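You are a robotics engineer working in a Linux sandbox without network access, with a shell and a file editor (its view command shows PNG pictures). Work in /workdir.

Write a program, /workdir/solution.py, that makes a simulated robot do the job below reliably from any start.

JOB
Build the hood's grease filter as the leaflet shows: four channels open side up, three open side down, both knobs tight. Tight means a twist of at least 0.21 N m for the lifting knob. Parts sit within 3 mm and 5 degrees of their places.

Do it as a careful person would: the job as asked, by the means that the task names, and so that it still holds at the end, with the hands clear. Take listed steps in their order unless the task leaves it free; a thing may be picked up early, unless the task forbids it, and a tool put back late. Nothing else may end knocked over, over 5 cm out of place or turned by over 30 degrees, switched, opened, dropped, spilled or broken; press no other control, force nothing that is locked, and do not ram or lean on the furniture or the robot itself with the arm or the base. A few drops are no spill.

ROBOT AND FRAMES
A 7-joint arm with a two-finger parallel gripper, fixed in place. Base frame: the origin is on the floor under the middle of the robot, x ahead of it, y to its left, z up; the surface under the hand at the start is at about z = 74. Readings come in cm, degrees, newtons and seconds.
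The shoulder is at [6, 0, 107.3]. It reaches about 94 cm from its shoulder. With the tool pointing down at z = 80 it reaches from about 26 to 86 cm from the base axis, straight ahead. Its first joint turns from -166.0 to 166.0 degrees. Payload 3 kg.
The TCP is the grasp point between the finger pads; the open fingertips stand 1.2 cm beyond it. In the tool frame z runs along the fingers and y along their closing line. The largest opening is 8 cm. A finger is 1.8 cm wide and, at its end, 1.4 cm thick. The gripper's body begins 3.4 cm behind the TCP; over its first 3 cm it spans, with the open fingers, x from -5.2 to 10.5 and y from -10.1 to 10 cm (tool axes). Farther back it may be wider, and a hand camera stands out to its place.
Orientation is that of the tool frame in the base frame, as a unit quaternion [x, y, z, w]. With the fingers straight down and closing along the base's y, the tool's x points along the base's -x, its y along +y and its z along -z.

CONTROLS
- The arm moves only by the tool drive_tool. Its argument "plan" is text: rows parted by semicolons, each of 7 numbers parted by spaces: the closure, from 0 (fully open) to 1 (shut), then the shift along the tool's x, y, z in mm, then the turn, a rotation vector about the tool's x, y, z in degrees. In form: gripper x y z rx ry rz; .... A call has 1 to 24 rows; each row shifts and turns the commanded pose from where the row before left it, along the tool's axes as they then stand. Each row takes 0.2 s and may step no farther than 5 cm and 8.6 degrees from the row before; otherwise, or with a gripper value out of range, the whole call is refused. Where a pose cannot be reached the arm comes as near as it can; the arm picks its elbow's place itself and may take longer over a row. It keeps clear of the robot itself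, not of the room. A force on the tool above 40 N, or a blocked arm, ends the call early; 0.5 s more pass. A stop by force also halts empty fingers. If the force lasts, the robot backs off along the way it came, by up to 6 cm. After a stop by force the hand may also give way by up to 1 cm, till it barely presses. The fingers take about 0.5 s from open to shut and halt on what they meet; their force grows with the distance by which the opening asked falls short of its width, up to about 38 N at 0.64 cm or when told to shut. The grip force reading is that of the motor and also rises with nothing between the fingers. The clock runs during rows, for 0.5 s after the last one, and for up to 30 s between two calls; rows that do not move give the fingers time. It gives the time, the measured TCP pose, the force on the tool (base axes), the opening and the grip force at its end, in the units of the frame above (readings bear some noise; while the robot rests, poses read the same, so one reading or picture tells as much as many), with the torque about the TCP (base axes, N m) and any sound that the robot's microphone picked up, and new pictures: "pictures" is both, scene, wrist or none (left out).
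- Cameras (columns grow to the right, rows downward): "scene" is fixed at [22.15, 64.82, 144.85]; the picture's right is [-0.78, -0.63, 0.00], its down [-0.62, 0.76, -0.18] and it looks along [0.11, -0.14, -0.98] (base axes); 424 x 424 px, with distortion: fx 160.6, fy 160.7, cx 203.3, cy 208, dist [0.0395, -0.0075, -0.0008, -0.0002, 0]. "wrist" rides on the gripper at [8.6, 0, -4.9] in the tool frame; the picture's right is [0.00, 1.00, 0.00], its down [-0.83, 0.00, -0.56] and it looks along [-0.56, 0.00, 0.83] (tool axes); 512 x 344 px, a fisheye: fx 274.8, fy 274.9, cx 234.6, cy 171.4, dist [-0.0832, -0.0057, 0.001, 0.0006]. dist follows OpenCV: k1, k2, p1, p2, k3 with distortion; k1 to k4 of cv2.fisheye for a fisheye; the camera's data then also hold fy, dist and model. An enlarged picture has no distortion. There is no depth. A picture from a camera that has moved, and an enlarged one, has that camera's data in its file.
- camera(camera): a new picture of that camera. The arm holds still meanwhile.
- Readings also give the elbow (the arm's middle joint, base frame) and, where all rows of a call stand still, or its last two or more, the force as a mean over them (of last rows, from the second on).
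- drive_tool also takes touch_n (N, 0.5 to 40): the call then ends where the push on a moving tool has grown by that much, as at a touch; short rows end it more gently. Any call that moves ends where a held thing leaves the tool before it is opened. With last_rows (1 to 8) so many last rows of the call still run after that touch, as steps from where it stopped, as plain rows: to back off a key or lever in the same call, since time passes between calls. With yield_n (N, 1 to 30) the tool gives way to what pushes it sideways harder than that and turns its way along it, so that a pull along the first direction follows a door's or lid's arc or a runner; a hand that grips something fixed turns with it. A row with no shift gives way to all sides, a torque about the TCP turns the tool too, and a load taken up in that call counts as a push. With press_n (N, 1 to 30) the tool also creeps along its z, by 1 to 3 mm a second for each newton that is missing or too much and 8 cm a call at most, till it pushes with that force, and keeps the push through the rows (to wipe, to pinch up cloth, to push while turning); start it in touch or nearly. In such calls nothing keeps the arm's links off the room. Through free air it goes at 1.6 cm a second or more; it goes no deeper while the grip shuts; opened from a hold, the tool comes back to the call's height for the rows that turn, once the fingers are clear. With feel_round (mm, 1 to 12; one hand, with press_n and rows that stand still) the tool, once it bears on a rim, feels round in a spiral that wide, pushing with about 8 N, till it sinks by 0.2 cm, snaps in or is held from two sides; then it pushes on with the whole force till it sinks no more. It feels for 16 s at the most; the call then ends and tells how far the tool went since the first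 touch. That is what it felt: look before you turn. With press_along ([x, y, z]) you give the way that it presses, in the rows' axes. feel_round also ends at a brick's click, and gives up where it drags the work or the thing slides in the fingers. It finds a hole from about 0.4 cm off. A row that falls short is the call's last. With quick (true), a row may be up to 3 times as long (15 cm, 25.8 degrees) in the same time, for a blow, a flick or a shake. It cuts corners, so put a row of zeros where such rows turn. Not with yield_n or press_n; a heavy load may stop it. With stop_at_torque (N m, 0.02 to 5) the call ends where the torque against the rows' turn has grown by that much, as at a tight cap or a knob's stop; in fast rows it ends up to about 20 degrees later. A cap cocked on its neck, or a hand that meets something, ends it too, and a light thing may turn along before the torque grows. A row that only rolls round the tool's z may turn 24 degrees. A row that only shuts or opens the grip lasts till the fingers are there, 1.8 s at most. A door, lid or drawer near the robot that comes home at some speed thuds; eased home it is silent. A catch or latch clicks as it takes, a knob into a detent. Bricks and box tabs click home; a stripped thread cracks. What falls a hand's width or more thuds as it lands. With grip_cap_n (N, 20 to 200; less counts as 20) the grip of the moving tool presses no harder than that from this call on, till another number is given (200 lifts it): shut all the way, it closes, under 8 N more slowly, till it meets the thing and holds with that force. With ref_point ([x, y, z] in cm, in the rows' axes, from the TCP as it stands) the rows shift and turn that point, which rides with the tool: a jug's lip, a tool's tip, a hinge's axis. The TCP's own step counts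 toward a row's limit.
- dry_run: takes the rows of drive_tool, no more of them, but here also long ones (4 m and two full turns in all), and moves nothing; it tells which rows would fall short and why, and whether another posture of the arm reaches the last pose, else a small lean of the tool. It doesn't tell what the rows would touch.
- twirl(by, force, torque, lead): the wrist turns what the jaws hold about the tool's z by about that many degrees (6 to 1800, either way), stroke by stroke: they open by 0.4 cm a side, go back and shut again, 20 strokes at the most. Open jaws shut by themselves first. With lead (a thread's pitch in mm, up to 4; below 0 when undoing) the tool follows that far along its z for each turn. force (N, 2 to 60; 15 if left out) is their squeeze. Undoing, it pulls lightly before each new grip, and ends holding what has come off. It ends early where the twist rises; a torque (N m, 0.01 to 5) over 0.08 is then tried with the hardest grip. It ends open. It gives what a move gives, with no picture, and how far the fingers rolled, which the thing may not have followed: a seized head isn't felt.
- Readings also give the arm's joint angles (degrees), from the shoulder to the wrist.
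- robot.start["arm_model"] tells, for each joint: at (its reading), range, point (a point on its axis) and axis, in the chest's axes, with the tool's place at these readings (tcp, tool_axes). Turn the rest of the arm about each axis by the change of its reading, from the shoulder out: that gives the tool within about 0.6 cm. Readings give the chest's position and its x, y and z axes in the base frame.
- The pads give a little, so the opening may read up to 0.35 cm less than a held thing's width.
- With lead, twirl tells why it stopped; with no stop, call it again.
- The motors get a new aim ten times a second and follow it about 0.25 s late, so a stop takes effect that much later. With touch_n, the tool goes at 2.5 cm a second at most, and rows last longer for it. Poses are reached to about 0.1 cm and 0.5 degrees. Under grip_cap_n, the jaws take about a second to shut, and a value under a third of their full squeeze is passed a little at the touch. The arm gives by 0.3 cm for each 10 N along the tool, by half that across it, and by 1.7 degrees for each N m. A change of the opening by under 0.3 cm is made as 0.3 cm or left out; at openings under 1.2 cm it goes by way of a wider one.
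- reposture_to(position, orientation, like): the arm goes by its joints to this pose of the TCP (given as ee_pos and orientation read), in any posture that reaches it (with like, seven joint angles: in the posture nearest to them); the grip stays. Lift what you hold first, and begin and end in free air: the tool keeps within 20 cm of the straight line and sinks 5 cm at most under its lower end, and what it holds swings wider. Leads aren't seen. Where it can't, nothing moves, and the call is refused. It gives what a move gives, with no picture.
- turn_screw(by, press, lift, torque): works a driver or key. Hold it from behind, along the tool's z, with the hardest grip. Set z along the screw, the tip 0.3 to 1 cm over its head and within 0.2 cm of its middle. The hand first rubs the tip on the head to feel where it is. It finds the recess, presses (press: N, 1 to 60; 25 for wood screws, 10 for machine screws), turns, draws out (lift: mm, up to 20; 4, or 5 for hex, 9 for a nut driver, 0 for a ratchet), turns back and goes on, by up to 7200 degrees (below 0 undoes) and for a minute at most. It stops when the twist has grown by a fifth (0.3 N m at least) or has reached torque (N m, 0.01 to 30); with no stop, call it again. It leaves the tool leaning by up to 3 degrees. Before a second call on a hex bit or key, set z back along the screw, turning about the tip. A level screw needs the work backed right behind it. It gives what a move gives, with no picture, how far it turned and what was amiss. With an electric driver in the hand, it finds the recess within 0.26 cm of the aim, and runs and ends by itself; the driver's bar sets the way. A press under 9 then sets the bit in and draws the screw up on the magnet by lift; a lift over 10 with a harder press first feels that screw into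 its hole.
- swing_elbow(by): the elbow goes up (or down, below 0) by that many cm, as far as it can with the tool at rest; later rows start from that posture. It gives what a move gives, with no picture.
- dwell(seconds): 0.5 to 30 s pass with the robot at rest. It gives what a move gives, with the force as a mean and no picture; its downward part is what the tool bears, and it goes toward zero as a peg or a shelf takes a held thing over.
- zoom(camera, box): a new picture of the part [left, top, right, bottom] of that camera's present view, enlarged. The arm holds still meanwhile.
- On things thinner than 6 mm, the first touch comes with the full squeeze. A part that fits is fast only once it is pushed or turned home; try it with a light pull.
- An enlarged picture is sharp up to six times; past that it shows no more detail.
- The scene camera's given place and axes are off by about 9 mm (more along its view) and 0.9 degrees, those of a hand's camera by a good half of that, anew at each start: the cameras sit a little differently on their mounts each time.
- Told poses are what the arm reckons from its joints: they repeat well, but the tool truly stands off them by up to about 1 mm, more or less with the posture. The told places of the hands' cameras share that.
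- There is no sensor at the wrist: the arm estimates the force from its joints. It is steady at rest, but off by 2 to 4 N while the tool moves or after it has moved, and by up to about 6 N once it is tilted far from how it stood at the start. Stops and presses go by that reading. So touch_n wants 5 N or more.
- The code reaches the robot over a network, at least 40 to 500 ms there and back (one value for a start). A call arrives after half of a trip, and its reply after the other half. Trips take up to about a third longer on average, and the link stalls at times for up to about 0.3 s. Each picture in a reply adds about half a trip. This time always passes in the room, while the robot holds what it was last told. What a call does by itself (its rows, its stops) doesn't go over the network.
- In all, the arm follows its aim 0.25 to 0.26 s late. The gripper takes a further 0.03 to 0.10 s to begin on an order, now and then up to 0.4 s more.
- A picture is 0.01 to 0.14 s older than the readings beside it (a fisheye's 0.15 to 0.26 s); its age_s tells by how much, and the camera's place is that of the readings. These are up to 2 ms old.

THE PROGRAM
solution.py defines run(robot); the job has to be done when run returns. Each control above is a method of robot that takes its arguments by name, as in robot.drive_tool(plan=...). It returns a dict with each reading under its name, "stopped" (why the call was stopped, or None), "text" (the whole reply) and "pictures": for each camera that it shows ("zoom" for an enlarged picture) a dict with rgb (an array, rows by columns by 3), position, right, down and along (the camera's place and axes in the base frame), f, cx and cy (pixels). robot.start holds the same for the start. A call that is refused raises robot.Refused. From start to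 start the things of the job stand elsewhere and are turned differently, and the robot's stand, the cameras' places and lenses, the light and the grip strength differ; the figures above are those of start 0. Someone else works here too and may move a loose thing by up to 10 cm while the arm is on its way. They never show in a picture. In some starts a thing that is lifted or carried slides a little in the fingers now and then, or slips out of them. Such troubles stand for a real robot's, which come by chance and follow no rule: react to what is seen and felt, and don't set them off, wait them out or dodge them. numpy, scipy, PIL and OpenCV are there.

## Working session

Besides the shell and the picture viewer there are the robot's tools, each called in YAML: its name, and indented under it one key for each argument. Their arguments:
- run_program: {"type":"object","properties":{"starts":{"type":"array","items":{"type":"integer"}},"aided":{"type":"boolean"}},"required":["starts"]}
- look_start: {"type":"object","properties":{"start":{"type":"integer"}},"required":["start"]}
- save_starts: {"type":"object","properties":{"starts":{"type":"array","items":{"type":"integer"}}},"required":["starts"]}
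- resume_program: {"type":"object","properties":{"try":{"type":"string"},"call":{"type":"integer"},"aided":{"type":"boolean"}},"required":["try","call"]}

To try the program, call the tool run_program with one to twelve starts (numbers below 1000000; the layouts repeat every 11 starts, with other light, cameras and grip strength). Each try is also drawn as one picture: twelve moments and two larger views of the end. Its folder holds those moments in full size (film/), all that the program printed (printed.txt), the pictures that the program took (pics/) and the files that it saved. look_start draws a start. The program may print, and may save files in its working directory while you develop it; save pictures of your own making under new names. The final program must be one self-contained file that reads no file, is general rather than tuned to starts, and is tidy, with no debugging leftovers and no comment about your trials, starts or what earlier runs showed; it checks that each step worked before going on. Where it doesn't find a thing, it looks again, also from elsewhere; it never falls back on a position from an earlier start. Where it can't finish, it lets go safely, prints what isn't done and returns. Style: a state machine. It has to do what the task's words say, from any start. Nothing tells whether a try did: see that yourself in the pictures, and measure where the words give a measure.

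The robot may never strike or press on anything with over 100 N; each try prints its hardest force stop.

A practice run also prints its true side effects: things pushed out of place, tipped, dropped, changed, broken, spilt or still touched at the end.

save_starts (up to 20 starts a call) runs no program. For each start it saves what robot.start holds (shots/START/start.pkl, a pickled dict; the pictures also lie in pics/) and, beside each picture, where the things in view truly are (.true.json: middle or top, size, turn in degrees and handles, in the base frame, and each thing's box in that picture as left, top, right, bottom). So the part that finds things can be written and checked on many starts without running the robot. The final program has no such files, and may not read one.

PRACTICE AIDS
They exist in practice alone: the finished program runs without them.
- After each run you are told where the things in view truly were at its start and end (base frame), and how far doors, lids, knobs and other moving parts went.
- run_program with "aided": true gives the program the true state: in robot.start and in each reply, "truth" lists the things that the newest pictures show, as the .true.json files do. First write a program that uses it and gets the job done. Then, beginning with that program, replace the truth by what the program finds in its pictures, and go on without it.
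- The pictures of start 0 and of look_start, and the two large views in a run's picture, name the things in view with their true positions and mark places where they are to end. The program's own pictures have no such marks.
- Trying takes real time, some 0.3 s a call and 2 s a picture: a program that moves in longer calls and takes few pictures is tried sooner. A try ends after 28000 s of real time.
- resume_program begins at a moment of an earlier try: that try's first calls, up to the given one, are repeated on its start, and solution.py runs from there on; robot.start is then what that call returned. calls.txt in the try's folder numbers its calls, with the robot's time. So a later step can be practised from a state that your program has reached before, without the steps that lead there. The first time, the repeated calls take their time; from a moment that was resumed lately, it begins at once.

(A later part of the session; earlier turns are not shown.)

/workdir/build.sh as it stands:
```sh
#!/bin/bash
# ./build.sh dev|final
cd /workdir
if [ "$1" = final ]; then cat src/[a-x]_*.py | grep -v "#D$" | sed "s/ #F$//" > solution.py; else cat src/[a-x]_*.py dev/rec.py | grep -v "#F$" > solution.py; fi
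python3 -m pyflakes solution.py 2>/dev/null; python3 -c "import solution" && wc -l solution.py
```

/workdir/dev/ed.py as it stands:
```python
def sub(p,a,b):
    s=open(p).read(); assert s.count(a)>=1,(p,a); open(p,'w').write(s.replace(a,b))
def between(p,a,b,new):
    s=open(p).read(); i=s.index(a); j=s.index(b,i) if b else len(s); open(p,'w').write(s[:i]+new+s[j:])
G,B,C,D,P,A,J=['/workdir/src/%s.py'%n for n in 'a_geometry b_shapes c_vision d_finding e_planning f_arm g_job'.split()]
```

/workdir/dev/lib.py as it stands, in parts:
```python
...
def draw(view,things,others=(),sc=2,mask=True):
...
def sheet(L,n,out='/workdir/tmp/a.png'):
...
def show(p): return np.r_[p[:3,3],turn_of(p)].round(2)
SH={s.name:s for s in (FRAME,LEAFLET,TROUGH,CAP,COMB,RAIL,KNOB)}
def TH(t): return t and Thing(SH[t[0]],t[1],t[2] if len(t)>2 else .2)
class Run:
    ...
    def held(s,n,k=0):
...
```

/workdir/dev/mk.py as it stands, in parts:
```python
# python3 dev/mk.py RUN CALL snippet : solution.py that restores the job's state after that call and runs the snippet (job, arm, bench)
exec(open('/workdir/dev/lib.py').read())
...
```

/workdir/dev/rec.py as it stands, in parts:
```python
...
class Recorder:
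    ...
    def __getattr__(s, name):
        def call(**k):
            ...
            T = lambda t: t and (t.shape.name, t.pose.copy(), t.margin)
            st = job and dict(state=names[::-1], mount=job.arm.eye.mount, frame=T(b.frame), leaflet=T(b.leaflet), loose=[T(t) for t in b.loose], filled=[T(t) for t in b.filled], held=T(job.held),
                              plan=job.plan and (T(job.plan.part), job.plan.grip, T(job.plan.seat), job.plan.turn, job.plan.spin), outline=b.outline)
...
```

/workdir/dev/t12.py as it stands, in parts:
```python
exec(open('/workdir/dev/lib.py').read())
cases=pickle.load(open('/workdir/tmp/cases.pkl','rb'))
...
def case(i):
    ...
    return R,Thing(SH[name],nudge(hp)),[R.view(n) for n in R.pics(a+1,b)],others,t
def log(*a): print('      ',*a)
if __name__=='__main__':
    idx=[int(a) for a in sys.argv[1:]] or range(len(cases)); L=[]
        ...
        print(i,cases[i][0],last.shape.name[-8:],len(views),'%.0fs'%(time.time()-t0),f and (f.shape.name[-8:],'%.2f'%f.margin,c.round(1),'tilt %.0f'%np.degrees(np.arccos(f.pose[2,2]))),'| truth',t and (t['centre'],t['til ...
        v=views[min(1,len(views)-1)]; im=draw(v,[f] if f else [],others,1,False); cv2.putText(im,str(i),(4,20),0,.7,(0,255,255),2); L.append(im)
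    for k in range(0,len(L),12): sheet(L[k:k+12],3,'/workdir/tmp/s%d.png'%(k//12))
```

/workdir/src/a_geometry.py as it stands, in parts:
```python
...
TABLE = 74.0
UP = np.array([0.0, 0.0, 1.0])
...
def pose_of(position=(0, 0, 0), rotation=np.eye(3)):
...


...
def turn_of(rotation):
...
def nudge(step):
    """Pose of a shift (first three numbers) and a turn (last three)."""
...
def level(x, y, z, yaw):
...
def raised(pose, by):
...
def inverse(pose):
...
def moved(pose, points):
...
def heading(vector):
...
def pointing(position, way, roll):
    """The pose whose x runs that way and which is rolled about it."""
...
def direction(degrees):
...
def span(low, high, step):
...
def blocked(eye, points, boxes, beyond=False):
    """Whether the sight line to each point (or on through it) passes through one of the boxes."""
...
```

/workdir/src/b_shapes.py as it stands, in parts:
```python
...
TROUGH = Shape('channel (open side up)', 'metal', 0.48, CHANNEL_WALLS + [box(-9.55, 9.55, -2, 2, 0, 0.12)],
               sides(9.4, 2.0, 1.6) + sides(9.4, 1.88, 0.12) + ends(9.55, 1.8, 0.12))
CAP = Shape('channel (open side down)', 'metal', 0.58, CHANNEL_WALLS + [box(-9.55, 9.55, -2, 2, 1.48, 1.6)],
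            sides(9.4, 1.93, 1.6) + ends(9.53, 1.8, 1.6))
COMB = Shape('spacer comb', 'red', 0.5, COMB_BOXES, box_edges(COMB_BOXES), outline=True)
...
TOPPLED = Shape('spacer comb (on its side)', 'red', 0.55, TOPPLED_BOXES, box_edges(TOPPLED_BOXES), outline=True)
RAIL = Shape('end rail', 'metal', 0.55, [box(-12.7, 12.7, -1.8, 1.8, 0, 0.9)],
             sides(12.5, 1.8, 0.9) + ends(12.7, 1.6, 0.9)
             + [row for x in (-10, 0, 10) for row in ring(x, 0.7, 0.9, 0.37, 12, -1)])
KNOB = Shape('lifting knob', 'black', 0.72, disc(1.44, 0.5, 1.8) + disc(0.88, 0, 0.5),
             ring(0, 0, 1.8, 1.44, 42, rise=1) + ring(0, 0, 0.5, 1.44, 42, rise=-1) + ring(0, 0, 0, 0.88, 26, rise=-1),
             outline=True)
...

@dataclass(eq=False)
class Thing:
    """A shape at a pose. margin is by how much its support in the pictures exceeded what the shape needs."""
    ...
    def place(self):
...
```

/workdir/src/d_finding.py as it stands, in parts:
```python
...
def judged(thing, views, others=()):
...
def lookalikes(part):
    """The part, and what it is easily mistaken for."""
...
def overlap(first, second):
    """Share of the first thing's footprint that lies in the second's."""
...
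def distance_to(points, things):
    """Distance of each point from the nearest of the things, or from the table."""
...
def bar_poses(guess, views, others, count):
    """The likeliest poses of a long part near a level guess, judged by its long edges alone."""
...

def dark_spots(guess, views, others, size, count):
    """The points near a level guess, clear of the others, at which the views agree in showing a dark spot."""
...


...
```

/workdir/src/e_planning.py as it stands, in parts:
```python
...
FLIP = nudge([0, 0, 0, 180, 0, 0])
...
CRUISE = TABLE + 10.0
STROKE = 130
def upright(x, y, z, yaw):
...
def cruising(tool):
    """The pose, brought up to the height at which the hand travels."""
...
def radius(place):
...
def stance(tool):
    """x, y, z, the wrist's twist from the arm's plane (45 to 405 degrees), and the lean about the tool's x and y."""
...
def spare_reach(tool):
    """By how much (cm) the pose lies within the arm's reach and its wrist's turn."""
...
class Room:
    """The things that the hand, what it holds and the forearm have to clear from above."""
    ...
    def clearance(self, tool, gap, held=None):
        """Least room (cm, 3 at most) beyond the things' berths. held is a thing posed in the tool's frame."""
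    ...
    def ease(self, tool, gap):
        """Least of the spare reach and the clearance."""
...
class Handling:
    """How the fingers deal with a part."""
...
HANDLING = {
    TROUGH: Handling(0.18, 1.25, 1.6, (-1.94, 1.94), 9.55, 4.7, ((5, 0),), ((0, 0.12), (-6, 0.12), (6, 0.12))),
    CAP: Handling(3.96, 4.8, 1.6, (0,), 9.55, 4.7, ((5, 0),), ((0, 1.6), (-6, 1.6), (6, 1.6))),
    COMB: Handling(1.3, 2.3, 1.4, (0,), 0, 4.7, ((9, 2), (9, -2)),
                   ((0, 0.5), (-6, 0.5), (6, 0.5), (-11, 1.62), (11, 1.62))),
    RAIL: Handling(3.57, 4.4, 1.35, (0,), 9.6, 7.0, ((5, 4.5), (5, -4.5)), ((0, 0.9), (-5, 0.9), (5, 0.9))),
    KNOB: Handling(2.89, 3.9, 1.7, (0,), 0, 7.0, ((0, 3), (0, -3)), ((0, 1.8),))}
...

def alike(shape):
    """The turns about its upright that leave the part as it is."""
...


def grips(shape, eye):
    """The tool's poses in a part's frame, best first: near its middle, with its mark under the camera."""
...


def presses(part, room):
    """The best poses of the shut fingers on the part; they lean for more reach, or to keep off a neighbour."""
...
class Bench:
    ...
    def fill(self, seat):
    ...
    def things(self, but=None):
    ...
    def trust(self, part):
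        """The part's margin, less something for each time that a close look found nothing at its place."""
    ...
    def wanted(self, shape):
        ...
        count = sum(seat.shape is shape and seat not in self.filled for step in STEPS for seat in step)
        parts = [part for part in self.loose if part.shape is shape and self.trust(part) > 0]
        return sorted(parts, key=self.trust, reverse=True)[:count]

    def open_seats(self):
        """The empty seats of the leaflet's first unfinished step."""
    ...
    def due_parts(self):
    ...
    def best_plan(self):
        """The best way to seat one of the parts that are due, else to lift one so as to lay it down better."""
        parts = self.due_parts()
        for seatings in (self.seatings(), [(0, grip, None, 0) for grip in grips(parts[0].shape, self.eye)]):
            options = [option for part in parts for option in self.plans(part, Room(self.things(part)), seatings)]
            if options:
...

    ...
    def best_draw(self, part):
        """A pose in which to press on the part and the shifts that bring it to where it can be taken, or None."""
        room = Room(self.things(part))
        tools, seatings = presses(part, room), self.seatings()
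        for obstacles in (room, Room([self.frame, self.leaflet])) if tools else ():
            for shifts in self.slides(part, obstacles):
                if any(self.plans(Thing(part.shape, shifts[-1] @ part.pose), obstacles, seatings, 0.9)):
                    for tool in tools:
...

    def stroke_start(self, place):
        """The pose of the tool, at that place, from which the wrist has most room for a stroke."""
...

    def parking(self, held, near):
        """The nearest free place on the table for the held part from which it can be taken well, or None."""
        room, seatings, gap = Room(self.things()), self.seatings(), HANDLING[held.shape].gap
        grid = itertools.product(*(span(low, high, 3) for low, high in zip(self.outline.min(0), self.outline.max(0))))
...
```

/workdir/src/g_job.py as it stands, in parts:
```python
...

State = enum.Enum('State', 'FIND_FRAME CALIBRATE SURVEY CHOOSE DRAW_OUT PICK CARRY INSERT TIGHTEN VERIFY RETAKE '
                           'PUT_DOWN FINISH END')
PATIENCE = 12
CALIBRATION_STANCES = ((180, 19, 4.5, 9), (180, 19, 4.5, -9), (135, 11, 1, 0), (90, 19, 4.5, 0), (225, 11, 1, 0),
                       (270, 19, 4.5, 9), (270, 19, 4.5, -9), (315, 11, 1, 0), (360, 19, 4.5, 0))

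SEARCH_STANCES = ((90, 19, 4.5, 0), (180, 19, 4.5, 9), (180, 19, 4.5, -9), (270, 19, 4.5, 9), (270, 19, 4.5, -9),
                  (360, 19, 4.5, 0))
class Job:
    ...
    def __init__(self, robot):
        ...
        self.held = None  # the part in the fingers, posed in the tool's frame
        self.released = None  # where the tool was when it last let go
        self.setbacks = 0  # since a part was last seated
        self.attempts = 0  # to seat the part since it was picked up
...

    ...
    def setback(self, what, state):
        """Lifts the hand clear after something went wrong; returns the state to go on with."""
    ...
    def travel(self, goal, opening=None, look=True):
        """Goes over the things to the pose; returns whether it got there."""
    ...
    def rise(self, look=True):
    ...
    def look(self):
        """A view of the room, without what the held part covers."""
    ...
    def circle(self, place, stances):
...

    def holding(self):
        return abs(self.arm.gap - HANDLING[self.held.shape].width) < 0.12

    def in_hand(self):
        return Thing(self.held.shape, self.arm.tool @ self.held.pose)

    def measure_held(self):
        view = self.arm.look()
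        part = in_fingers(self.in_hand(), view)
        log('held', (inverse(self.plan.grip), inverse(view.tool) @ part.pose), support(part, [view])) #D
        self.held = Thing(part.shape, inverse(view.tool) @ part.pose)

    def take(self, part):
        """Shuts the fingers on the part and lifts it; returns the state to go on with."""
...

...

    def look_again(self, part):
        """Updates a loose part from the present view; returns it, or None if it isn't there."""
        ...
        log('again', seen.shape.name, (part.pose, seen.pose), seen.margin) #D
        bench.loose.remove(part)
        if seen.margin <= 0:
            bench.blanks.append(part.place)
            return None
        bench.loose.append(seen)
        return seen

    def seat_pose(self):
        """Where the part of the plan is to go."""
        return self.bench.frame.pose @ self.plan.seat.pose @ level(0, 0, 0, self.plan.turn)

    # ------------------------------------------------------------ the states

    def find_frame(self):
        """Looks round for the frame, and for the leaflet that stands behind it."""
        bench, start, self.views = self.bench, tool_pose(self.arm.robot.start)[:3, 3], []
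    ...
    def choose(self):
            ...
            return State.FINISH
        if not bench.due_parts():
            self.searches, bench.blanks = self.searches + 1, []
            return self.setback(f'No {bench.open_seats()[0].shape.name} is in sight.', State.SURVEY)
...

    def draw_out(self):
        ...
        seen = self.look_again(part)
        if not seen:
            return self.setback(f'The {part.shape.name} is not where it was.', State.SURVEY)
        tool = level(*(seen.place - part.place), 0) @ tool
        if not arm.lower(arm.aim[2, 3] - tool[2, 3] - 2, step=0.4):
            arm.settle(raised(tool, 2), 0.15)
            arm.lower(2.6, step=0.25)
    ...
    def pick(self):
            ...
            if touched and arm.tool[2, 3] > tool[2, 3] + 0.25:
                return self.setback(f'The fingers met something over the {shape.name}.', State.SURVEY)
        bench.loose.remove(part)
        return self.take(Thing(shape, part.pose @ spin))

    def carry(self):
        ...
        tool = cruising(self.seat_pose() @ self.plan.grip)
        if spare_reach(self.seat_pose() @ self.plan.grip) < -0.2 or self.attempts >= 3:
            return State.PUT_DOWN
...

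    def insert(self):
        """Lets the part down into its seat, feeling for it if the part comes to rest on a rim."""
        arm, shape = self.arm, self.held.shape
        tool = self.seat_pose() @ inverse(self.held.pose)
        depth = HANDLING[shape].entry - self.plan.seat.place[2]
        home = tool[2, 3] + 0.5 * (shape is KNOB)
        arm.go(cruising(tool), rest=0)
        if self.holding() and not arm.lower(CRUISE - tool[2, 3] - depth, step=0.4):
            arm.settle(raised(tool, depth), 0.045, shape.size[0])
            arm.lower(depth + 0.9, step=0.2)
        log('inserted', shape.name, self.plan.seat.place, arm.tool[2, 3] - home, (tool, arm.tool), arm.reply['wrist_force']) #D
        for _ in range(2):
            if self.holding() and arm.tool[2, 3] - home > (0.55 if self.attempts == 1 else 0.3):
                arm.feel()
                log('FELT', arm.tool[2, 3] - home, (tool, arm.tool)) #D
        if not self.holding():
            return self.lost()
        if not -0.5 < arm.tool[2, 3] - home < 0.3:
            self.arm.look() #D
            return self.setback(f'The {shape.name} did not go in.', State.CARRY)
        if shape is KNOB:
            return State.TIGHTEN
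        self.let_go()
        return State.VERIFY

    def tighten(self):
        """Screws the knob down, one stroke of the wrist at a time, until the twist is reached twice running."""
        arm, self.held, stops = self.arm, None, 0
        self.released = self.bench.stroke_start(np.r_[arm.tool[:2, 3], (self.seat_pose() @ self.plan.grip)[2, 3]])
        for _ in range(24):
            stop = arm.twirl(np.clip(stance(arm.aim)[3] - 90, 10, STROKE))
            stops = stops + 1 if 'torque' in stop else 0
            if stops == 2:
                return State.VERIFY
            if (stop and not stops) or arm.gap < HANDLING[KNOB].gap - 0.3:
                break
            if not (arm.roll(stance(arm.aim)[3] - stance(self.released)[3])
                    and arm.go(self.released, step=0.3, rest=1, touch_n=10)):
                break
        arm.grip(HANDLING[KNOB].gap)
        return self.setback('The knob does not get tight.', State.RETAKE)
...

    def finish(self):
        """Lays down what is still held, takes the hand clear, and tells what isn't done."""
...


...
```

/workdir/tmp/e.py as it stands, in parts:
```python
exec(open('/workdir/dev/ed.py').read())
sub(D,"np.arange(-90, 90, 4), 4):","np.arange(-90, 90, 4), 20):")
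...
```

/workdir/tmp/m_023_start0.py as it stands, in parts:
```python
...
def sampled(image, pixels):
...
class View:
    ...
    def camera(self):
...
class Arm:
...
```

```bash
cd /workdir && cp -r src tmp/src_before_rescue && python3 - <<'EOF'
exec(open('dev/ed.py').read())
between(D,"def dark_spots(",None,'''def dark_spots(guess, views, size, count):
    """The points near a level guess at which the views agree best in showing a dark spot of that radius."""
    (x, y, _), step = guess.shape.size / 2 + 8, min(0.3, size / 2)
    cells = np.stack(np.meshgrid(span(-x, x, step), span(-y, y, step), span(0.8, 7.4, 1.5 * step)), axis=-1)
    points, score = moved(guess.pose, cells), 0
    for view in views:
        reach = size * view.focal[0] / np.linalg.norm(view.camera[:3, 3] - guess.place - 3 * UP)
        light = cv2.GaussianBlur(np.log(view.rgb[..., 0] + 20), None, reach / 3)
        around = np.sort([np.roll(light, np.round(1.8 * reach * direction(a)[:2]).astype(int), (0, 1))
                          for a in range(0, 360, 30)], axis=0)[2]
        score = score + sampled(np.sqrt(np.maximum(around - light, 0)) * view.clear, view.pixels(points))
    peaks = (score == maximum_filter(score, 7)) & (score > 0.3 * score.max())
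    return points[peaks][np.argsort(-score[peaks])[:count]]


def stray_guesses(last, views, others):
    """Lists of guesses for a part that has come down near its last known pose, the more telling list first."""
    guess = Thing(last.shape, level(*last.place[:2], TABLE, heading(last.pose[:, 0])))
    if last.shape is KNOB:
        yield [Thing(KNOB, level(*spot - z * UP, 0)) for spot in dark_spots(guess, views, 1.44, 10) for z in (0.3, 1.2)]
        return
    if last.shape is RAIL:
        holes = [spot for spot in dark_spots(guess, views, 0.37, 20) if distance_to(spot[None], others)[0] > 0.45]
        yield [Thing(RAIL, pointing((first + last) / 2, last - first, roll) @ level(0, -0.7, -0.9, 0))
               for first, middle, last in itertools.permutations(holes, 3) for roll in range(-30, 31, 10)
               if abs(np.linalg.norm(last - first) - 20) < 0.5 and np.linalg.norm(first + last - 2 * middle) < 1]
    yield [last] + [slide(bar, views, others, 8, 0, 0, 0.15) for pose in bar_poses(guess, views, others, 8)
                    for bar in lookalikes(Thing(last.shape, pose))]


def find_stray(last, views, others):
    """A part that has come down somewhere near its last known pose, or None."""
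    tilt, along = (3, 0) if last.shape is KNOB else (20, 1.5)
    for guesses in stray_guesses(last, views, others):
        fits = [refine(guess, views, others, (1, 1, 1, tilt, tilt, 5), (0.5, 0.3, 0.15)) for guess in guesses]
        fits = [judged(slide(fit, views, others, along, 0, 0, 0.05), views, others) for fit in fits
                if np.median(distance_to(moved(fit.pose, fit.shape.crest), others)) > 0.45]
        log('stray', *[f'{f.shape.name[-5:]}{f.margin:.2f}' for f in sorted(fits, key=lambda f: -f.margin)[:5]]) #D
        if any(fit.margin > -0.1 for fit in fits):
            return max(fits, key=lambda fit: fit.margin + 0.05 * (fit.shape is last.shape))
    return None


def lies_flat(part):
    x, y, _ = part.shape.size / 2
    return np.abs(moved(part.pose, list(itertools.product((-x, x), (-y, y), [0])))[:, 2] - TABLE).max() < 0.45
''')
sub(D,'''        yield [Thing(RAIL, pointing((first + last) / 2, last - first, roll) @ level(0, -0.7, -0.9, 0))
               for first, middle, last in itertools.permutations(holes, 3) for roll in range(-30, 31, 10)
               if abs(np.linalg.norm(last - first) - 20) < 0.5 and np.linalg.norm(first + last - 2 * middle) < 1]
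''','''        yield [Thing(RAIL, pointing((left + right) / 2, right - left, roll) @ level(0, -0.7, -0.9, 0))
               for left, middle, right in itertools.permutations(holes, 3) for roll in range(-30, 31, 10)
               if abs(np.linalg.norm(right - left) - 20) < 0.5 and np.linalg.norm(left + right - 2 * middle) < 1]
''')
# planning
sub(P,'''    RAIL: Handling(''','''    TOPPLED: Handling(1.52, 2.6, 1.4, (0.56,), 0, 4.7, (), ((0, 1.4), (-6, 1.4), (6, 1.4))),
    RAIL: Handling(''')
sub(P,'''def grips(shape, eye):''','''def offset(part, seat):
    """How far the ends of a part lie from where they would in the seat with that pose."""
    ends = np.outer([-0.5, 0.5], [part.shape.size[0] * (part.shape is not KNOB), 0, 0])
    return min(np.linalg.norm(moved(part.pose, ends) - moved(seat @ level(0, 0, 0, turn), ends), axis=1).max()
               for turn in alike(part.shape))


def grips(shape, eye):''')
sub(P,'''@dataclass
class Plan:''','''def rescue_grips(shape):
    """(cost, grip, roll, opening) for many grips on a part. The tool comes rolled by that much from square."""
    how = HANDLING[shape]
    holds = [(across, how.width, how.gap) for across in how.across] + [(0, 3.96, 4.8)] * (shape is TROUGH)
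    places = {KNOB: (0,), COMB: (-3, 3), TOPPLED: (-3, 3)}.get(shape, (0, -2.5, 2.5, -5, 5))
    yaws, angles = alike(KNOB if shape is KNOB else CAP), (0, 12, -12, 24, -24)
    for (across, width, gap), along, yaw, lift, roll, pitch in itertools.product(holds, places, yaws, (0, 0.35),
                                                                                 angles, angles):
        sines = np.abs(np.sin(np.radians([roll, pitch])))
        tips = how.height - 1.2 + lift + 0.9 * sines[1]
        if tips + width / 2 * sines[0] < shape.size[2] - 0.35:
            grip = upright(along, across, tips, yaw) @ nudge([0, 0, 0, 0, pitch, 0]) @ level(0, 0, -1.2, 0)
            cost = abs(along) / 5 + 2 * lift + abs(roll) / 15 + abs(pitch) / 25
            yield cost, grip, roll, gap + 0.2 + 2.4 * sines[0]


def backed_off(tool):
    """The pose from which the tool comes in along its own axis."""
    return tool @ level(0, 0, -max(4, (tool[2, 3] - CRUISE) / tool[2, 2]), 0)


def best_rescue(part, room, tried):
    """The grip, the tool's pose and the opening for taking a part however it lies, away from the places tried."""
    options = []
    for cost, grip, roll, gap in rescue_grips(part.shape):
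        tool = part.pose @ grip @ level(0, 0, 1.2, 0) @ nudge([0, 0, 0, roll, 0, 0]) @ level(0, 0, -1.2, 0)
        _, _, _, twist, *lean = stance(tool)
        if np.hypot(*lean) < 35 and spare_reach(backed_off(tool)) > 0 and (ease := room.ease(tool, gap)) > -0.3:
            cost += np.hypot(*lean) / 40 + abs(twist - 220) / 200 - 5 * min(ease, 0.4)
            cost += sum(np.linalg.norm(tool[:3, 3] - place) < 1.5 for place in tried)
            options.append((cost, grip, tool, gap))
    return min(options, key=lambda option: option[0])[1:] if options else None


@dataclass
class Plan:''')
sub(P,"parts = [part for part in self.loose if part.shape is shape and self.trust(part) > 0]",
      "parts = [part for part in self.loose if kind_of(part) is shape and self.trust(part) > 0]")
sub(P,'''def alike(shape):''','''def kind_of(part):
    return COMB if part.shape is TOPPLED else part.shape


def alike(shape):''')
sub(P,'''        parts = self.due_parts()
        for seatings in (self.seatings(), [(0, grip, None, 0) for grip in grips(parts[0].shape, self.eye)]):
''','''        shape = self.open_seats()[0].shape
        parts = [part for part in self.due_parts() if part.shape is shape]
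        for seatings in (self.seatings(), [(0, grip, None, 0) for grip in grips(shape, self.eye)]):
''')
sub(P,'''        tools, seatings = presses(part, room), self.seatings()
''','''        tools, seatings = presses(part, room), self.seatings()
        if tools and part.shape is TOPPLED:
            return tools[0], [pose_of(-way * part.pose[:3, 1]) for way in span(0.3, 2.1, 0.3)]
''')
sub(P,'''bring it to where it can be taken, or None."""''','''bring it to where it can be taken, or None.

        A comb that lies on its side is only drawn a little towards its underside, which tips it upright.
        """''')
sub(P,'''    def parking(self, held, near):''','''    def parking(self, held, gap, near):''')
sub(P,"room, seatings, gap = Room(self.things()), self.seatings(), HANDLING[held.shape].gap","room, seatings = Room(self.things()), self.seatings()")
# job
sub(J,"""TIGHTEN VERIFY RETAKE '
                           'PUT_DOWN FINISH END')""","""TIGHTEN VERIFY SEARCH '
                           'RESCUE REGRIP PUT_DOWN FINISH END')""")
sub(J,"(360, 19, 4.5, 0))\n\nSEARCH","(360, 19, 4.5, 0))\nSEARCH")
sub(J,"""        self.released = None  # where the tool was when it last let go
""","""        self.stray = None  # a part that fell or sits askew, where it was last known to be
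        self.tried = []  # the places at which the fingers have gone for it
""")
between(J,"    def holding(self):","    def in_hand(self):",'''    def holding(self):
        return self.arm.gap > 0.1

    def holding_square(self):
        return abs(self.arm.gap - HANDLING[self.held.shape].width) < 0.12

    def release_gap(self):
        return max(1.25, self.arm.gap + 0.85)

''')
between(J,"    def take(self, part):","    def look_again(self, part):",'''    def astray(self, part, what):
        """A setback after which that part has to be searched for."""
        self.stray, self.held = part, None
        return self.setback(what, State.SEARCH)

    def lost(self):
        log('LOST', self.arm.tool, inverse(self.bench.frame.pose) @ self.arm.tool, self.arm.reply['stopped']) #D
        return self.astray(self.in_hand(), f'The {self.held.shape.name} slipped out of the fingers.')

    def let_go(self):
        self.held = None
        self.arm.grip(self.release_gap())

    def seated(self):
        self.bench.fill(self.plan.seat)
        self.setbacks, self.searches, self.stray, self.tried = 0, 0, None, []
        return State.CHOOSE

''')
sub(J,'''        if not bench.due_parts():
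''','''        if self.stray and len(bench.due_parts()) < len(bench.open_seats()):
            return State.SEARCH
        if not bench.due_parts():
''')
sub(J,'''        if not seen:
            return self.setback(f'The {part.shape.name} is not where it was.', State.SURVEY)
''','''        if not seen:
            return self.setback(f'The {part.shape.name} is not where it was.', State.SURVEY)
        if seen.shape is not part.shape or abs(turn_of(inverse(part.pose) @ seen.pose)[2]) > 20:
            return self.setback(f'The {part.shape.name} lies otherwise than it seemed.', State.CHOOSE)
''')
sub(J,'''                return self.setback(f'The fingers met something over the {shape.name}.', State.SURVEY)
        bench.loose.remove(part)
        return self.take(Thing(shape, part.pose @ spin))
''','''                bench.loose.remove(part)
                return self.astray(part, f'The fingers met something over the {shape.name}.')
        bench.loose.remove(part)
        self.held = Thing(shape, inverse(arm.tool) @ part.pose @ spin)
        arm.grip(0.0)
        log('gripped', arm.gap, arm.reply['grasp_force'], (inverse(self.plan.grip), self.held.pose)) #D
        if not self.holding_square():
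            arm.grip(gap)
            return self.astray(part, f'The fingers missed the {shape.name}.')
        self.rise()
        if not self.holding():
            return self.lost()
        self.measure_held()
        return State.CARRY if plan.seat else State.PUT_DOWN
''')
sub(J,'''        if spare_reach(self.seat_pose() @ self.plan.grip) < -0.2 or self.attempts >= 3:''',
'''        if spare_reach(self.seat_pose() @ self.plan.grip) < -0.2 or self.attempts >= 3 or not self.holding_square():''')
between(J,"    def insert(self):","    def finish(self):",'''    def insert(self):
        """Lets the part down into its seat, feeling for it if the part comes to rest on a rim."""
        arm, shape, seat = self.arm, self.held.shape, self.seat_pose()
        tool, depth = seat @ inverse(self.held.pose), HANDLING[shape].entry - self.plan.seat.place[2]
        low, high = np.sort([tool[2, 3], (seat @ self.plan.grip)[2, 3]]) + 0.5 * (shape is KNOB)
        arm.go(cruising(tool), rest=0)
        if self.holding() and not arm.lower(CRUISE - tool[2, 3] - depth, step=0.4):
            arm.settle(raised(tool, depth), 0.045, shape.size[0])
            if self.holding():
                arm.lower(depth + 0.9, step=0.2)
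        log('inserted', shape.name, self.plan.seat.place, arm.tool[2, 3] - low, high - low, (tool, arm.tool), arm.reply['wrist_force']) #D
        for _ in range(2):
            if self.holding() and (0.55 if self.attempts == 1 else 0.3) < arm.tool[2, 3] - high < depth + 0.3:
                arm.feel()
                log('FELT', arm.tool[2, 3] - high, (tool, arm.tool)) #D
        if not self.holding():
            return self.lost()
        if not low - 0.5 < arm.tool[2, 3] < high + 0.3:
            self.arm.look() #D
            return self.setback(f'The {shape.name} did not go in.', State.CARRY)
        if shape is KNOB:
            return State.TIGHTEN
        self.let_go()
        return State.VERIFY

    def tighten(self):
        """Screws the knob down, one stroke of the wrist at a time, until the twist is reached twice running."""
        arm, self.held, stops = self.arm, None, 0
        start = self.bench.stroke_start(np.r_[arm.tool[:2, 3], (self.seat_pose() @ self.plan.grip)[2, 3]])
        for _ in range(24):
            stop = arm.twirl(np.clip(stance(arm.aim)[3] - 90, 10, STROKE))
            stops = stops + 1 if 'torque' in stop else 0
            if stops == 2:
                return State.VERIFY
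            if (stop and not stops) or arm.gap < HANDLING[KNOB].gap - 0.3:
                break
            if not (arm.roll(stance(arm.aim)[3] - stance(start)[3]) and arm.go(start, step=0.3, rest=1, touch_n=10)):
                break
        arm.grip(HANDLING[KNOB].gap)
        return self.astray(Thing(KNOB, self.seat_pose()), 'The knob does not get tight.')

    def verify(self):
        """Looks from two sides whether the part that was let go sits in its seat."""
        frame, target = self.bench.frame, Thing(self.plan.seat.shape, self.seat_pose())
        self.rise()
        over, views = self.arm.aim, [self.look()]
        if any(self.travel(over @ level(3, y, -3, 0)) for y in (6, -6)):
            views.append(self.look())
        play = (0.1, 0.1, 0.3, 0, 0, 0) if target.shape is KNOB else (0.2, 0.3, 0.3, 3, 2, 2)
        part = refine(target, views, [frame], play, (0.4, 0.2, 0.1))
        log('verify', len(views), (target.pose, part.pose), offset(part, target.pose), support(part, views, [frame])) #D
        if offset(part, target.pose) > 0.5 or support(part, views, [frame]) < 0.4:
            return self.astray(target, f'The {target.shape.name} does not seem to sit in its seat.')
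        return self.seated()

    def search(self):
        """Looks from all sides for the stray part, and tells whether it is in its seat, on the table or askew."""
        bench, seat = self.bench, self.plan and self.plan.seat
        views = self.circle(self.stray.place + 2 * self.searches * direction(135 * self.searches), SEARCH_STANCES)
        part = views and find_stray(self.stray, views, bench.things())
        if not part:
            self.searches += 1
            return self.setback(f'The {self.stray.shape.name} is not in sight.', State.SURVEY)
        log('found', part.shape.name, part.pose, inverse(bench.frame.pose) @ part.pose, part.margin, len(views)) #D
        self.stray = part
        if seat and part.shape is seat.shape is KNOB:
            if np.linalg.norm((part.place - self.seat_pose()[:3, 3])[:2]) < 0.6:
                return State.REGRIP
        elif seat and part.shape is seat.shape and offset(part, self.seat_pose()) < 0.45:
            return self.seated()
        if not lies_flat(part) or overlap(part, bench.frame) > 0.5:
            return State.RESCUE
        bench.loose.append(Thing(part.shape, level(*part.place[:2], TABLE, heading(part.pose[:, 0])), 0.2))
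        self.stray = None
        return State.CHOOSE

    def rescue(self):
        """Takes the stray part from where it has come to rest, and lifts it clear."""
        arm, part = self.arm, self.stray
        way = best_rescue(part, Room(self.bench.things()), self.tried)
        if not way:
            self.searches += 1
            return self.setback(f'The fingers have no room at the {part.shape.name}.', State.SURVEY)
        grip, tool, gap = way
        log('rescue', stance(tool), grip, gap, Room(self.bench.things()).ease(tool, gap)) #D
        self.tried.append(tool[:3, 3])
        if not self.travel(backed_off(tool), gap, look=False):
            return self.setback(f'The way to the {part.shape.name} is blocked.', State.SEARCH)
        arm.settle(backed_off(tool), 0.08)
        arm.go(tool, step=0.25, touch_n=7)
        log('reached', (tool, arm.tool), arm.reply['wrist_force']) #D
        if np.linalg.norm(arm.miss(tool)[0]) < 0.5:
            arm.grip(0.0)
        log('rescue grip', arm.gap, arm.reply['wrist_force']) #D
        if arm.opening or not self.holding():
            arm.grip(gap)
            arm.go(backed_off(tool), step=0.5)
            return self.setback(f'The fingers missed the {part.shape.name}.', State.SEARCH)
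        self.held, self.stray, self.plan = Thing(part.shape, inverse(grip)), None, Plan(part, 0, grip)
        if arm.go(raised(arm.aim, 1.5), step=0.25, rest=0) and arm.go(raised(arm.aim, 6), step=1, rest=0):
            lifted = self.in_hand()
            arm.go(cruising(level(*lifted.place, heading(lifted.pose[:, 0])) @ grip), look=True)
        return State.PUT_DOWN if self.holding() else self.lost()

    def regrip(self):
        """Comes down again on a knob that stands on its stud."""
        arm, tool = self.arm, self.bench.stroke_start(self.stray.place + HANDLING[KNOB].height * UP)
        if not self.travel(cruising(tool), HANDLING[KNOB].gap, look=False):
            return self.setback('The way to the knob is blocked.', State.SEARCH)
        arm.settle(cruising(tool), 0.06)
        if arm.lower(CRUISE - tool[2, 3], step=0.25) and arm.tool[2, 3] > tool[2, 3] + 0.5:
            return self.setback('The fingers met something over the knob.', State.SEARCH)
        return State.TIGHTEN

    def put_down(self):
        """Lays the held part on a free place of the table, from which it can be taken afresh."""
        arm, bench = self.arm, self.bench
        part = bench.parking(self.held, self.release_gap(), arm.tool[:3, 3])
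        if not part:
            return self.setback(f'The table has no room for the {self.held.shape.name}.', State.SURVEY)
        tool = part.pose @ inverse(self.held.pose)
        log('park', part.pose) #D
        if self.travel(cruising(tool), look=False) and not arm.lower(CRUISE - tool[2, 3] - 2, step=0.4):
            arm.lower(3.2, step=0.2)
        log('parked', (tool, arm.tool), arm.gap) #D
        if not self.holding():
            return self.lost()
        bench.loose.append(Thing(part.shape, part.pose, 0.1))
        if arm.tool[2, 3] - tool[2, 3] > 1.2:
            return self.setback(f'The place for the {part.shape.name} is not free.', State.PUT_DOWN)
        self.let_go()
        self.rise(look=False)
        self.setbacks += 0.5
        return State.CHOOSE

''')
sub('dev/lib.py',"RAIL,KNOB)}","RAIL,KNOB,TOPPLED)}")
sub('dev/mk.py',"RAIL,KNOB)}","RAIL,KNOB,TOPPLED)}")
sub('dev/rec.py',"held=T(job.held),","held=T(job.held), stray=T(job.stray),")
EOF
./build.sh dev; cat >> dev/t12.py <<'EOF'
EOF
python3 - <<'EOF'
exec(open('/workdir/dev/ed.py').read())
sub('/workdir/dev/t12.py',"        v=views[min","        if f and not (lies_flat(f) and overlap(f,others[0])<.5):\n            t0=time.time(); w=best_rescue(f,Room(others),[]); print('        RESCUE %.0fs'%(time.time()-t0),w and (stance(w[1]).round(0),show(w[0]@FLIP),round(w[2],1),round(Room(others).ease(w[1],w[2]),2),'own',round(Room([f]).clearance(w[1],w[2]),2)))\n        v=views[min")
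sub('/workdir/dev/t12.py',"def log(*a): print('      ',*a)\n","")
EOF
timeout 570 python3 dev/t12.py 2>&1 | sed 's/np.float64//g; s/array//g' | tee tmp/t12.out
```

```text
1639 solution.py
0 0 ing knob 6 1s ('ing knob', '0.17', ([64.5, 15.7, 74.9]), 'tilt 1') | truth ([64.6, 15.7, 74.9], 0)
1 0 ing knob 6 1s ('ing knob', '0.17', ([64.5, 15.8, 74.9]), 'tilt 1') | truth ([64.6, 15.7, 74.9], 0)
2 0 ing knob 6 1s ('ing knob', '0.18', ([64.5, 15.8, 74.9]), 'tilt 1') | truth ([64.5, 15.7, 74.9], 0)
3 0 ing knob 6 1s ('ing knob', '0.17', ([71.6,  8.4, 74.8]), 'tilt 0') | truth ([71.7, 8.4, 74.9], 0)
4 0 end rail 6 2s ('end rail', '0.39', ([60.2, 30.4, 74.5]), 'tilt 0') | truth ([60.2, 30.4, 74.4], 0)
5 0 side up) 6 4s ('side up)', '0.26', ([49.5, 17.4, 76.5]), 'tilt 2') | truth ([52.3, 14.7, 74.8], 180)
        RESCUE 4s (([ 50.,  16.,  77., 172.,   2.,  -0.]), ([ 0.  ,  1.94,  1.6 , -0.  ,  0.  ,  0.  ]), (1.4), (0.52), 'own', (0.18))
6 1 cer comb 5 6s ('cer comb', '0.31', ([22.7, 72.5, 74.9]), 'tilt 1') | truth ([22.7, 72.5, 74.8], 0)
7 1 ing knob 6 1s ('ing knob', '0.18', ([59.5,  6.4, 74.9]), 'tilt 0') | truth ([59.5, 6.4, 74.9], 0)
8 1 cer comb 5 6s ('cer comb', '0.32', ([22.7, 72.5, 75. ]), 'tilt 1') | truth ([22.7, 72.5, 74.8], 0)
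9 1 ing knob 6 1s ('ing knob', '0.16', ([61.2, -3.2, 74.9]), 'tilt 1') | truth ([61.2, -3.2, 74.9], 0)
10 1 cer comb 5 6s ('cer comb', '0.32', ([22.8, 72.5, 74.9]), 'tilt 2') | truth ([22.8, 72.5, 74.8], 0)
11 1 ing knob 6 1s None | truth ([81.9, 41.2, 74.9], 0)
12 1 cer comb 5 6s ('cer comb', '0.32', ([22.8, 72.5, 74.9]), 'tilt 2') | truth ([22.8, 72.5, 74.8], 0)
13 1 end rail 4 1s ('end rail', '0.37', ([75.2, 33.4, 74.5]), 'tilt 0') | truth ([75.2, 33.4, 74.4], 0)
14 1 side up) 6 3s ('side up)', '0.35', ([23.2, 51.9, 75.8]), 'tilt 26') | truth ([23.2, 52.0, 75.7], 28)
        RESCUE 1s (([ 22.,  53.,  77., 147.,  -2.,  -0.]), ([ -0.  ,   1.94,   1.6 ,  -0.  ,  -0.  , 180.  ]), (2.4), (0.36), 'own', (0.57))
15 1 de down) 6 3s ('side up)', '0.20', ([22.8, 52.4, 75.5]), 'tilt 47') | truth ([20.8, 60.0, 75.9], 27)
        RESCUE 0s (([ 18.,  50.,  78., 137., -23.,  -9.]), ([ 5.25, -1.94,  1.76, -0.  , 12.  ,  0.  ]), (2.4), (0.72), 'own', (0.56))
16 1 side up) 6 3s ('de down)', '0.36', ([51.7, 22.2, 74.9]), 'tilt 1') | truth None
17 2 cer comb 5 5s ('cer comb', '0.29', ([60.5, 51.7, 74.9]), 'tilt 2') | truth ([60.5, 51.7, 74.8], 0)
18 2 ing knob 6 1s ('ing knob', '0.17', ([ 41.9, -27.7,  74.9]), 'tilt 1') | truth ([41.9, -27.7, 74.9], 0)
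19 2 cer comb 5 5s ('cer comb', '0.28', ([60.6, 51.7, 74.9]), 'tilt 1') | truth ([60.5, 51.6, 74.8], 0)
20 2 ing knob 6 1s ('ing knob', '0.17', ([ 52. , -24. ,  74.9]), 'tilt 1') | truth ([52.0, -24.0, 74.9], 0)
21 2 cer comb 5 5s ('cer comb', '0.23', ([67.8, 55.3, 75. ]), 'tilt 9') | truth ([56.8, 51.1, 74.7], 90)
        RESCUE 0s (([ 68.,  52.,  75., 227.,   8.,  -2.]), ([ 3. ,  0. ,  1.4, -0. ,  0. ,  0. ]), (2.5), (-0.27), 'own', (-0.27))
22 2 ing knob 6 1s ('ing knob', '0.17', ([ 41.9, -27.7,  74.9]), 'tilt 1') | truth ([41.9, -27.7, 74.9], 0)
23 2 ing knob 6 1s ('ing knob', '0.18', ([ 52. , -24. ,  74.9]), 'tilt 1') | truth ([52.0, -24.0, 74.9], 0)
24 2 end rail 6 2s ('end rail', '0.30', ([41.4, 42.5, 76.1]), 'tilt 0') | truth ([41.4, 42.5, 76.0], 0)
        RESCUE 0s (([ 41.,  42.,  77., 293.,   0.,  -0.]), ([ -0. ,  -0. ,   1.7,  -0. ,  -0. , 180. ]), (4.6), (0.46), 'own', (0.4))
25 2 side up) 6 3s ('side up)', '0.37', ([43.8, -8.7, 76.2]), 'tilt 13') | truth None
        RESCUE 3s (([ 43., -11.,  77., 174., -12.,   6.]), ([ 0.  ,  1.94,  1.6 , -0.  ,  0.  ,  0.  ]), (1.4), (0.46), 'own', (0.18))
26 2 de down) 6 3s ('de down)', '-0.11', ([45.8, 40.2, 79.9]), 'tilt 46') | truth ([47.6, 43.3, 77.0], 151)
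        RESCUE 0s (([ 46.,  41.,  81., 136.,  33.,  10.]), ([ 0. ,  0. ,  1.6, -0. ,  0. ,  0. ]), (5.5), (1.97), 'own', (0.44))
27 4 side up) 6 4s ('side up)', '0.22', ([31. , 33.9, 77.1]), 'tilt 13') | truth None
        RESCUE 2s (([ 32.,  35.,  78., 255.,   1.,  13.]), ([ 0.  ,  1.94,  1.6 , -0.  ,  0.  ,  0.  ]), (1.4), (2.97), 'own', (0.18))
28 4 de down) 6 4s ('de down)', '0.28', ([56.6, 24.4, 75.2]), 'tilt 10') | truth None
        RESCUE 0s (([ 56.,  24.,  76., 283.,  10.,  -0.]), ([ -0.  ,  -0.  ,   1.95,  -0.  ,  -0.  , 180.  ]), (5.0), (0.61), 'own', (0.4))
29 4 ing knob 6 1s ('ing knob', '-0.07', ([31.2, 42. , 75.4]), 'tilt 1') | truth None
        RESCUE 1s (([ 31.,  42.,  76., 235.,   1.,  -1.]), ([  0. ,   0. ,   1.7,  -0. ,   0. , -60. ]), (4.1), (0.57), 'own', (0.51))
30 5 cer comb 6 7s ('cer comb', '0.29', ([26.6, 35.3, 78. ]), 'tilt 6') | truth None
        RESCUE 0s (([ 24.,  37.,  78., 251.,   3.,   5.]), ([-3. ,  0. ,  1.4, -0. ,  0. ,  0. ]), (2.5), (0.72), 'own', (0.45))
31 5 end rail 2 1s ('end rail', '0.33', ([73.7, 37.7, 74.6]), 'tilt 1') | truth None
32 5 de down) 6 4s ('de down)', '0.12', ([39.3, 33.9, 79.7]), 'tilt 21') | truth ([39.3, 34.0, 79.6], 156)
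        RESCUE 1s (([ 39.,  34.,  80., 160.,  21.,  -0.]), ([ 0. ,  0. ,  1.6, -0. ,  0. ,  0. ]), (5.0), (0.92), 'own', (0.4))
33 5 ing knob 5 1s ('ing knob', '0.12', ([35.4, 48.6, 79. ]), 'tilt 1') | truth ([35.3, 48.6, 79.0], 0)
        RESCUE 2s (([ 35.,  49.,  80., 245.,  -1.,   1.]), ([  0. ,   0. ,   1.7,  -0. ,   0. , -60. ]), (4.1), (0.5), 'own', (0.51))
34 6 cer comb 6 6s ('cer comb', '0.30', ([48.5, 15.2, 78.4]), 'tilt 41') | truth ([48.5, 15.1, 78.2], 49)
        RESCUE 0s (([ 46.,  16.,  79., 152., -17.,   4.]), ([ 3. ,  0. ,  1.4, -0. ,  0. ,  0. ]), (3.5), (0.6), 'own', (0.42))
35 6 de down) 6 3s ('de down)', '0.17', ([ 46.2, -29.8,  75.5]), 'tilt 21') | truth ([46.1, -29.8, 75.6], 155)
        RESCUE 0s (([ 48., -31.,  77., 195.,  -9.,  -0.]), ([-2.5 ,  0.  ,  1.95, -0.  ,  0.  ,  0.  ]), (5.5), (0.33), 'own', (0.52))
36 6 end rail 5 1s ('end rail', '0.26', ([38.8, -0.9, 79. ]), 'tilt 12') | truth ([38.8, -1.0, 79.0], 13)
        RESCUE 0s (([ 38.,  -3.,  80., 260., -12.,  -0.]), ([ 2.5 ,  0.  ,  1.35, -0.  ,  0.  ,  0.  ]), (4.6), (0.61), 'own', (0.4))
37 7 de down) 6 3s ('de down)', '0.13', ([30.9, 44. , 78.5]), 'tilt 15') | truth None
        RESCUE 0s (([ 31.,  44.,  79., 244.,  13.,   6.]), ([ 0. ,  0. ,  1.6, -0. ,  0. ,  0. ]), (5.0), (1.24), 'own', (0.4))
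38 7 de down) 6 3s ('de down)', '0.31', ([ 4. , 55.2, 74.8]), 'tilt 2') | truth None
39 7 ing knob 6 0s ('ing knob', '0.17', ([50.3,  2.3, 74.9]), 'tilt 1') | truth None
40 8 de down) 6 3s ('de down)', '0.23', ([55.1, 10.7, 78.6]), 'tilt 16') | truth ([55.1, 10.7, 78.6], 161)
        RESCUE 1s (([ 55.,  11.,  79., 259.,  15.,  -6.]), ([ 0. ,  0. ,  1.6, -0. ,  0. ,  0. ]), (5.0), (0.88), 'own', (0.4))
41 8 end rail 6 2s ('end rail', '0.30', ([ 61.7, -22.6,  75.2]), 'tilt 10') | truth ([61.8, -22.6, 75.1], 11)
        RESCUE 0s (([ 62., -23.,  76., 283., -10.,   2.]), ([ 0.  ,  0.  ,  1.35, -0.  ,  0.  ,  0.  ]), (4.6), (0.29), 'own', (0.4))
42 8 ing knob 5 1s ('ing knob', '0.02', ([38. ,  8.2, 75.9]), 'tilt 1') | truth ([37.9, 8.2, 75.9], 25)
        RESCUE 1s (([ 38.,   8.,  77., 166.,  -0., -11.]), ([ -0.25,  -0.  ,   1.86, -18.82,  -0.  , 179.01]), (4.1), (0.14), 'own', (0.53))
43 9 end rail 6 2s ('end rail', '0.06', ([46.9, 12.9, 79. ]), 'tilt 13') | truth ([47.1, 12.9, 78.9], 14)
        RESCUE 0s (([ 47.,  13.,  80., 154.,   1.,   0.]), ([ 0.  ,  0.  ,  1.35, -0.  ,  0.  ,  0.  ]), (5.1), (0.41), 'own', (0.53))
44 9 ing knob 6 1s ('ing knob', '0.11', ([55.3, 30.3, 79. ]), 'tilt 1') | truth ([55.4, 30.4, 79.0], 0)
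        RESCUE 2s (([ 55.,  30.,  80., 234.,  -0.,   1.]), ([  0. ,  -0. ,   1.7,  -0. ,   0. , -90. ]), (4.1), (0.27), 'own', (0.53))
45 10 ing knob 2 0s None | truth ([51.7, 49.1, 1.5], 90)
46 10 ing knob 5 1s ('ing knob', '0.17', ([23.1, 30.3, 79.9]), 'tilt 1') | truth ([23.1, 30.3, 79.9], 0)
        RESCUE 1s (([ 23.,  30.,  81., 302.,  -1.,   0.]), ([ 0. ,  0. ,  1.7, -0. ,  0. ,  0. ]), (4.1), (0.32), 'own', (0.53))
```

```bash
cd /workdir && cat > tmp/k.py <<'EOF'
import sys
__name__='x'
exec(open('/workdir/dev/t12.py').read())
L=[]
for i in (16,21):
    R,last,views,others,t=case(i)
    print(i,show(last.pose),t,[(o.shape.name[-5:],o.place[:2].round(0)) for o in others[2:]])
    f=find_stray(last,views,others)
    L+=[draw(v,[f],others,1,False) for v in views[:3]]
sheet(L,3)
EOF
python3 tmp/k.py
```

```text
16 [  48.89   24.8    82.37   -0.11    0.05 -135.14] None [('e up)', array([21., 55.])), ('down)', array([49., 28.])), ('down)', array([16., 61.])), (' rail', array([67., 32.])), (' comb', array([36., 74.])), (' knob', array([82., 41.])), ('e up)', array([ 1., 77.])), ('e up)', array([-13.,  72.])), (' knob', array([82., 41.])), (' comb', array([23., 73.])), (' rail', array([75., 33.]))]
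21 [ 60.53  50.77  81.34   0.75   0.53 -94.91] {'name': 'spacer comb', 'centre': [56.8, 51.1, 74.7], 'size': [25.4, 1.4, 1.7], 'yaw': -82.0, 'tilt': 90, 'foot_top_z': [74.0, 75.4]} [('e up)', array([45., -6.])), ('e up)', array([46., 38.])), (' rail', array([60., -9.])), ('down)', array([44.,  1.])), ('down)', array([ 44., -17.])), ('down)', array([44., 47.])), ('e up)', array([41., 56.])), (' comb', array([68., 55.])), (' rail', array([72., -7.])), ('e up)', array([52., 72.])), ('e up)', array([32., 74.])), (' knob', array([ 42., -28.])), (' knob', array([ 52., -24.]))]
```

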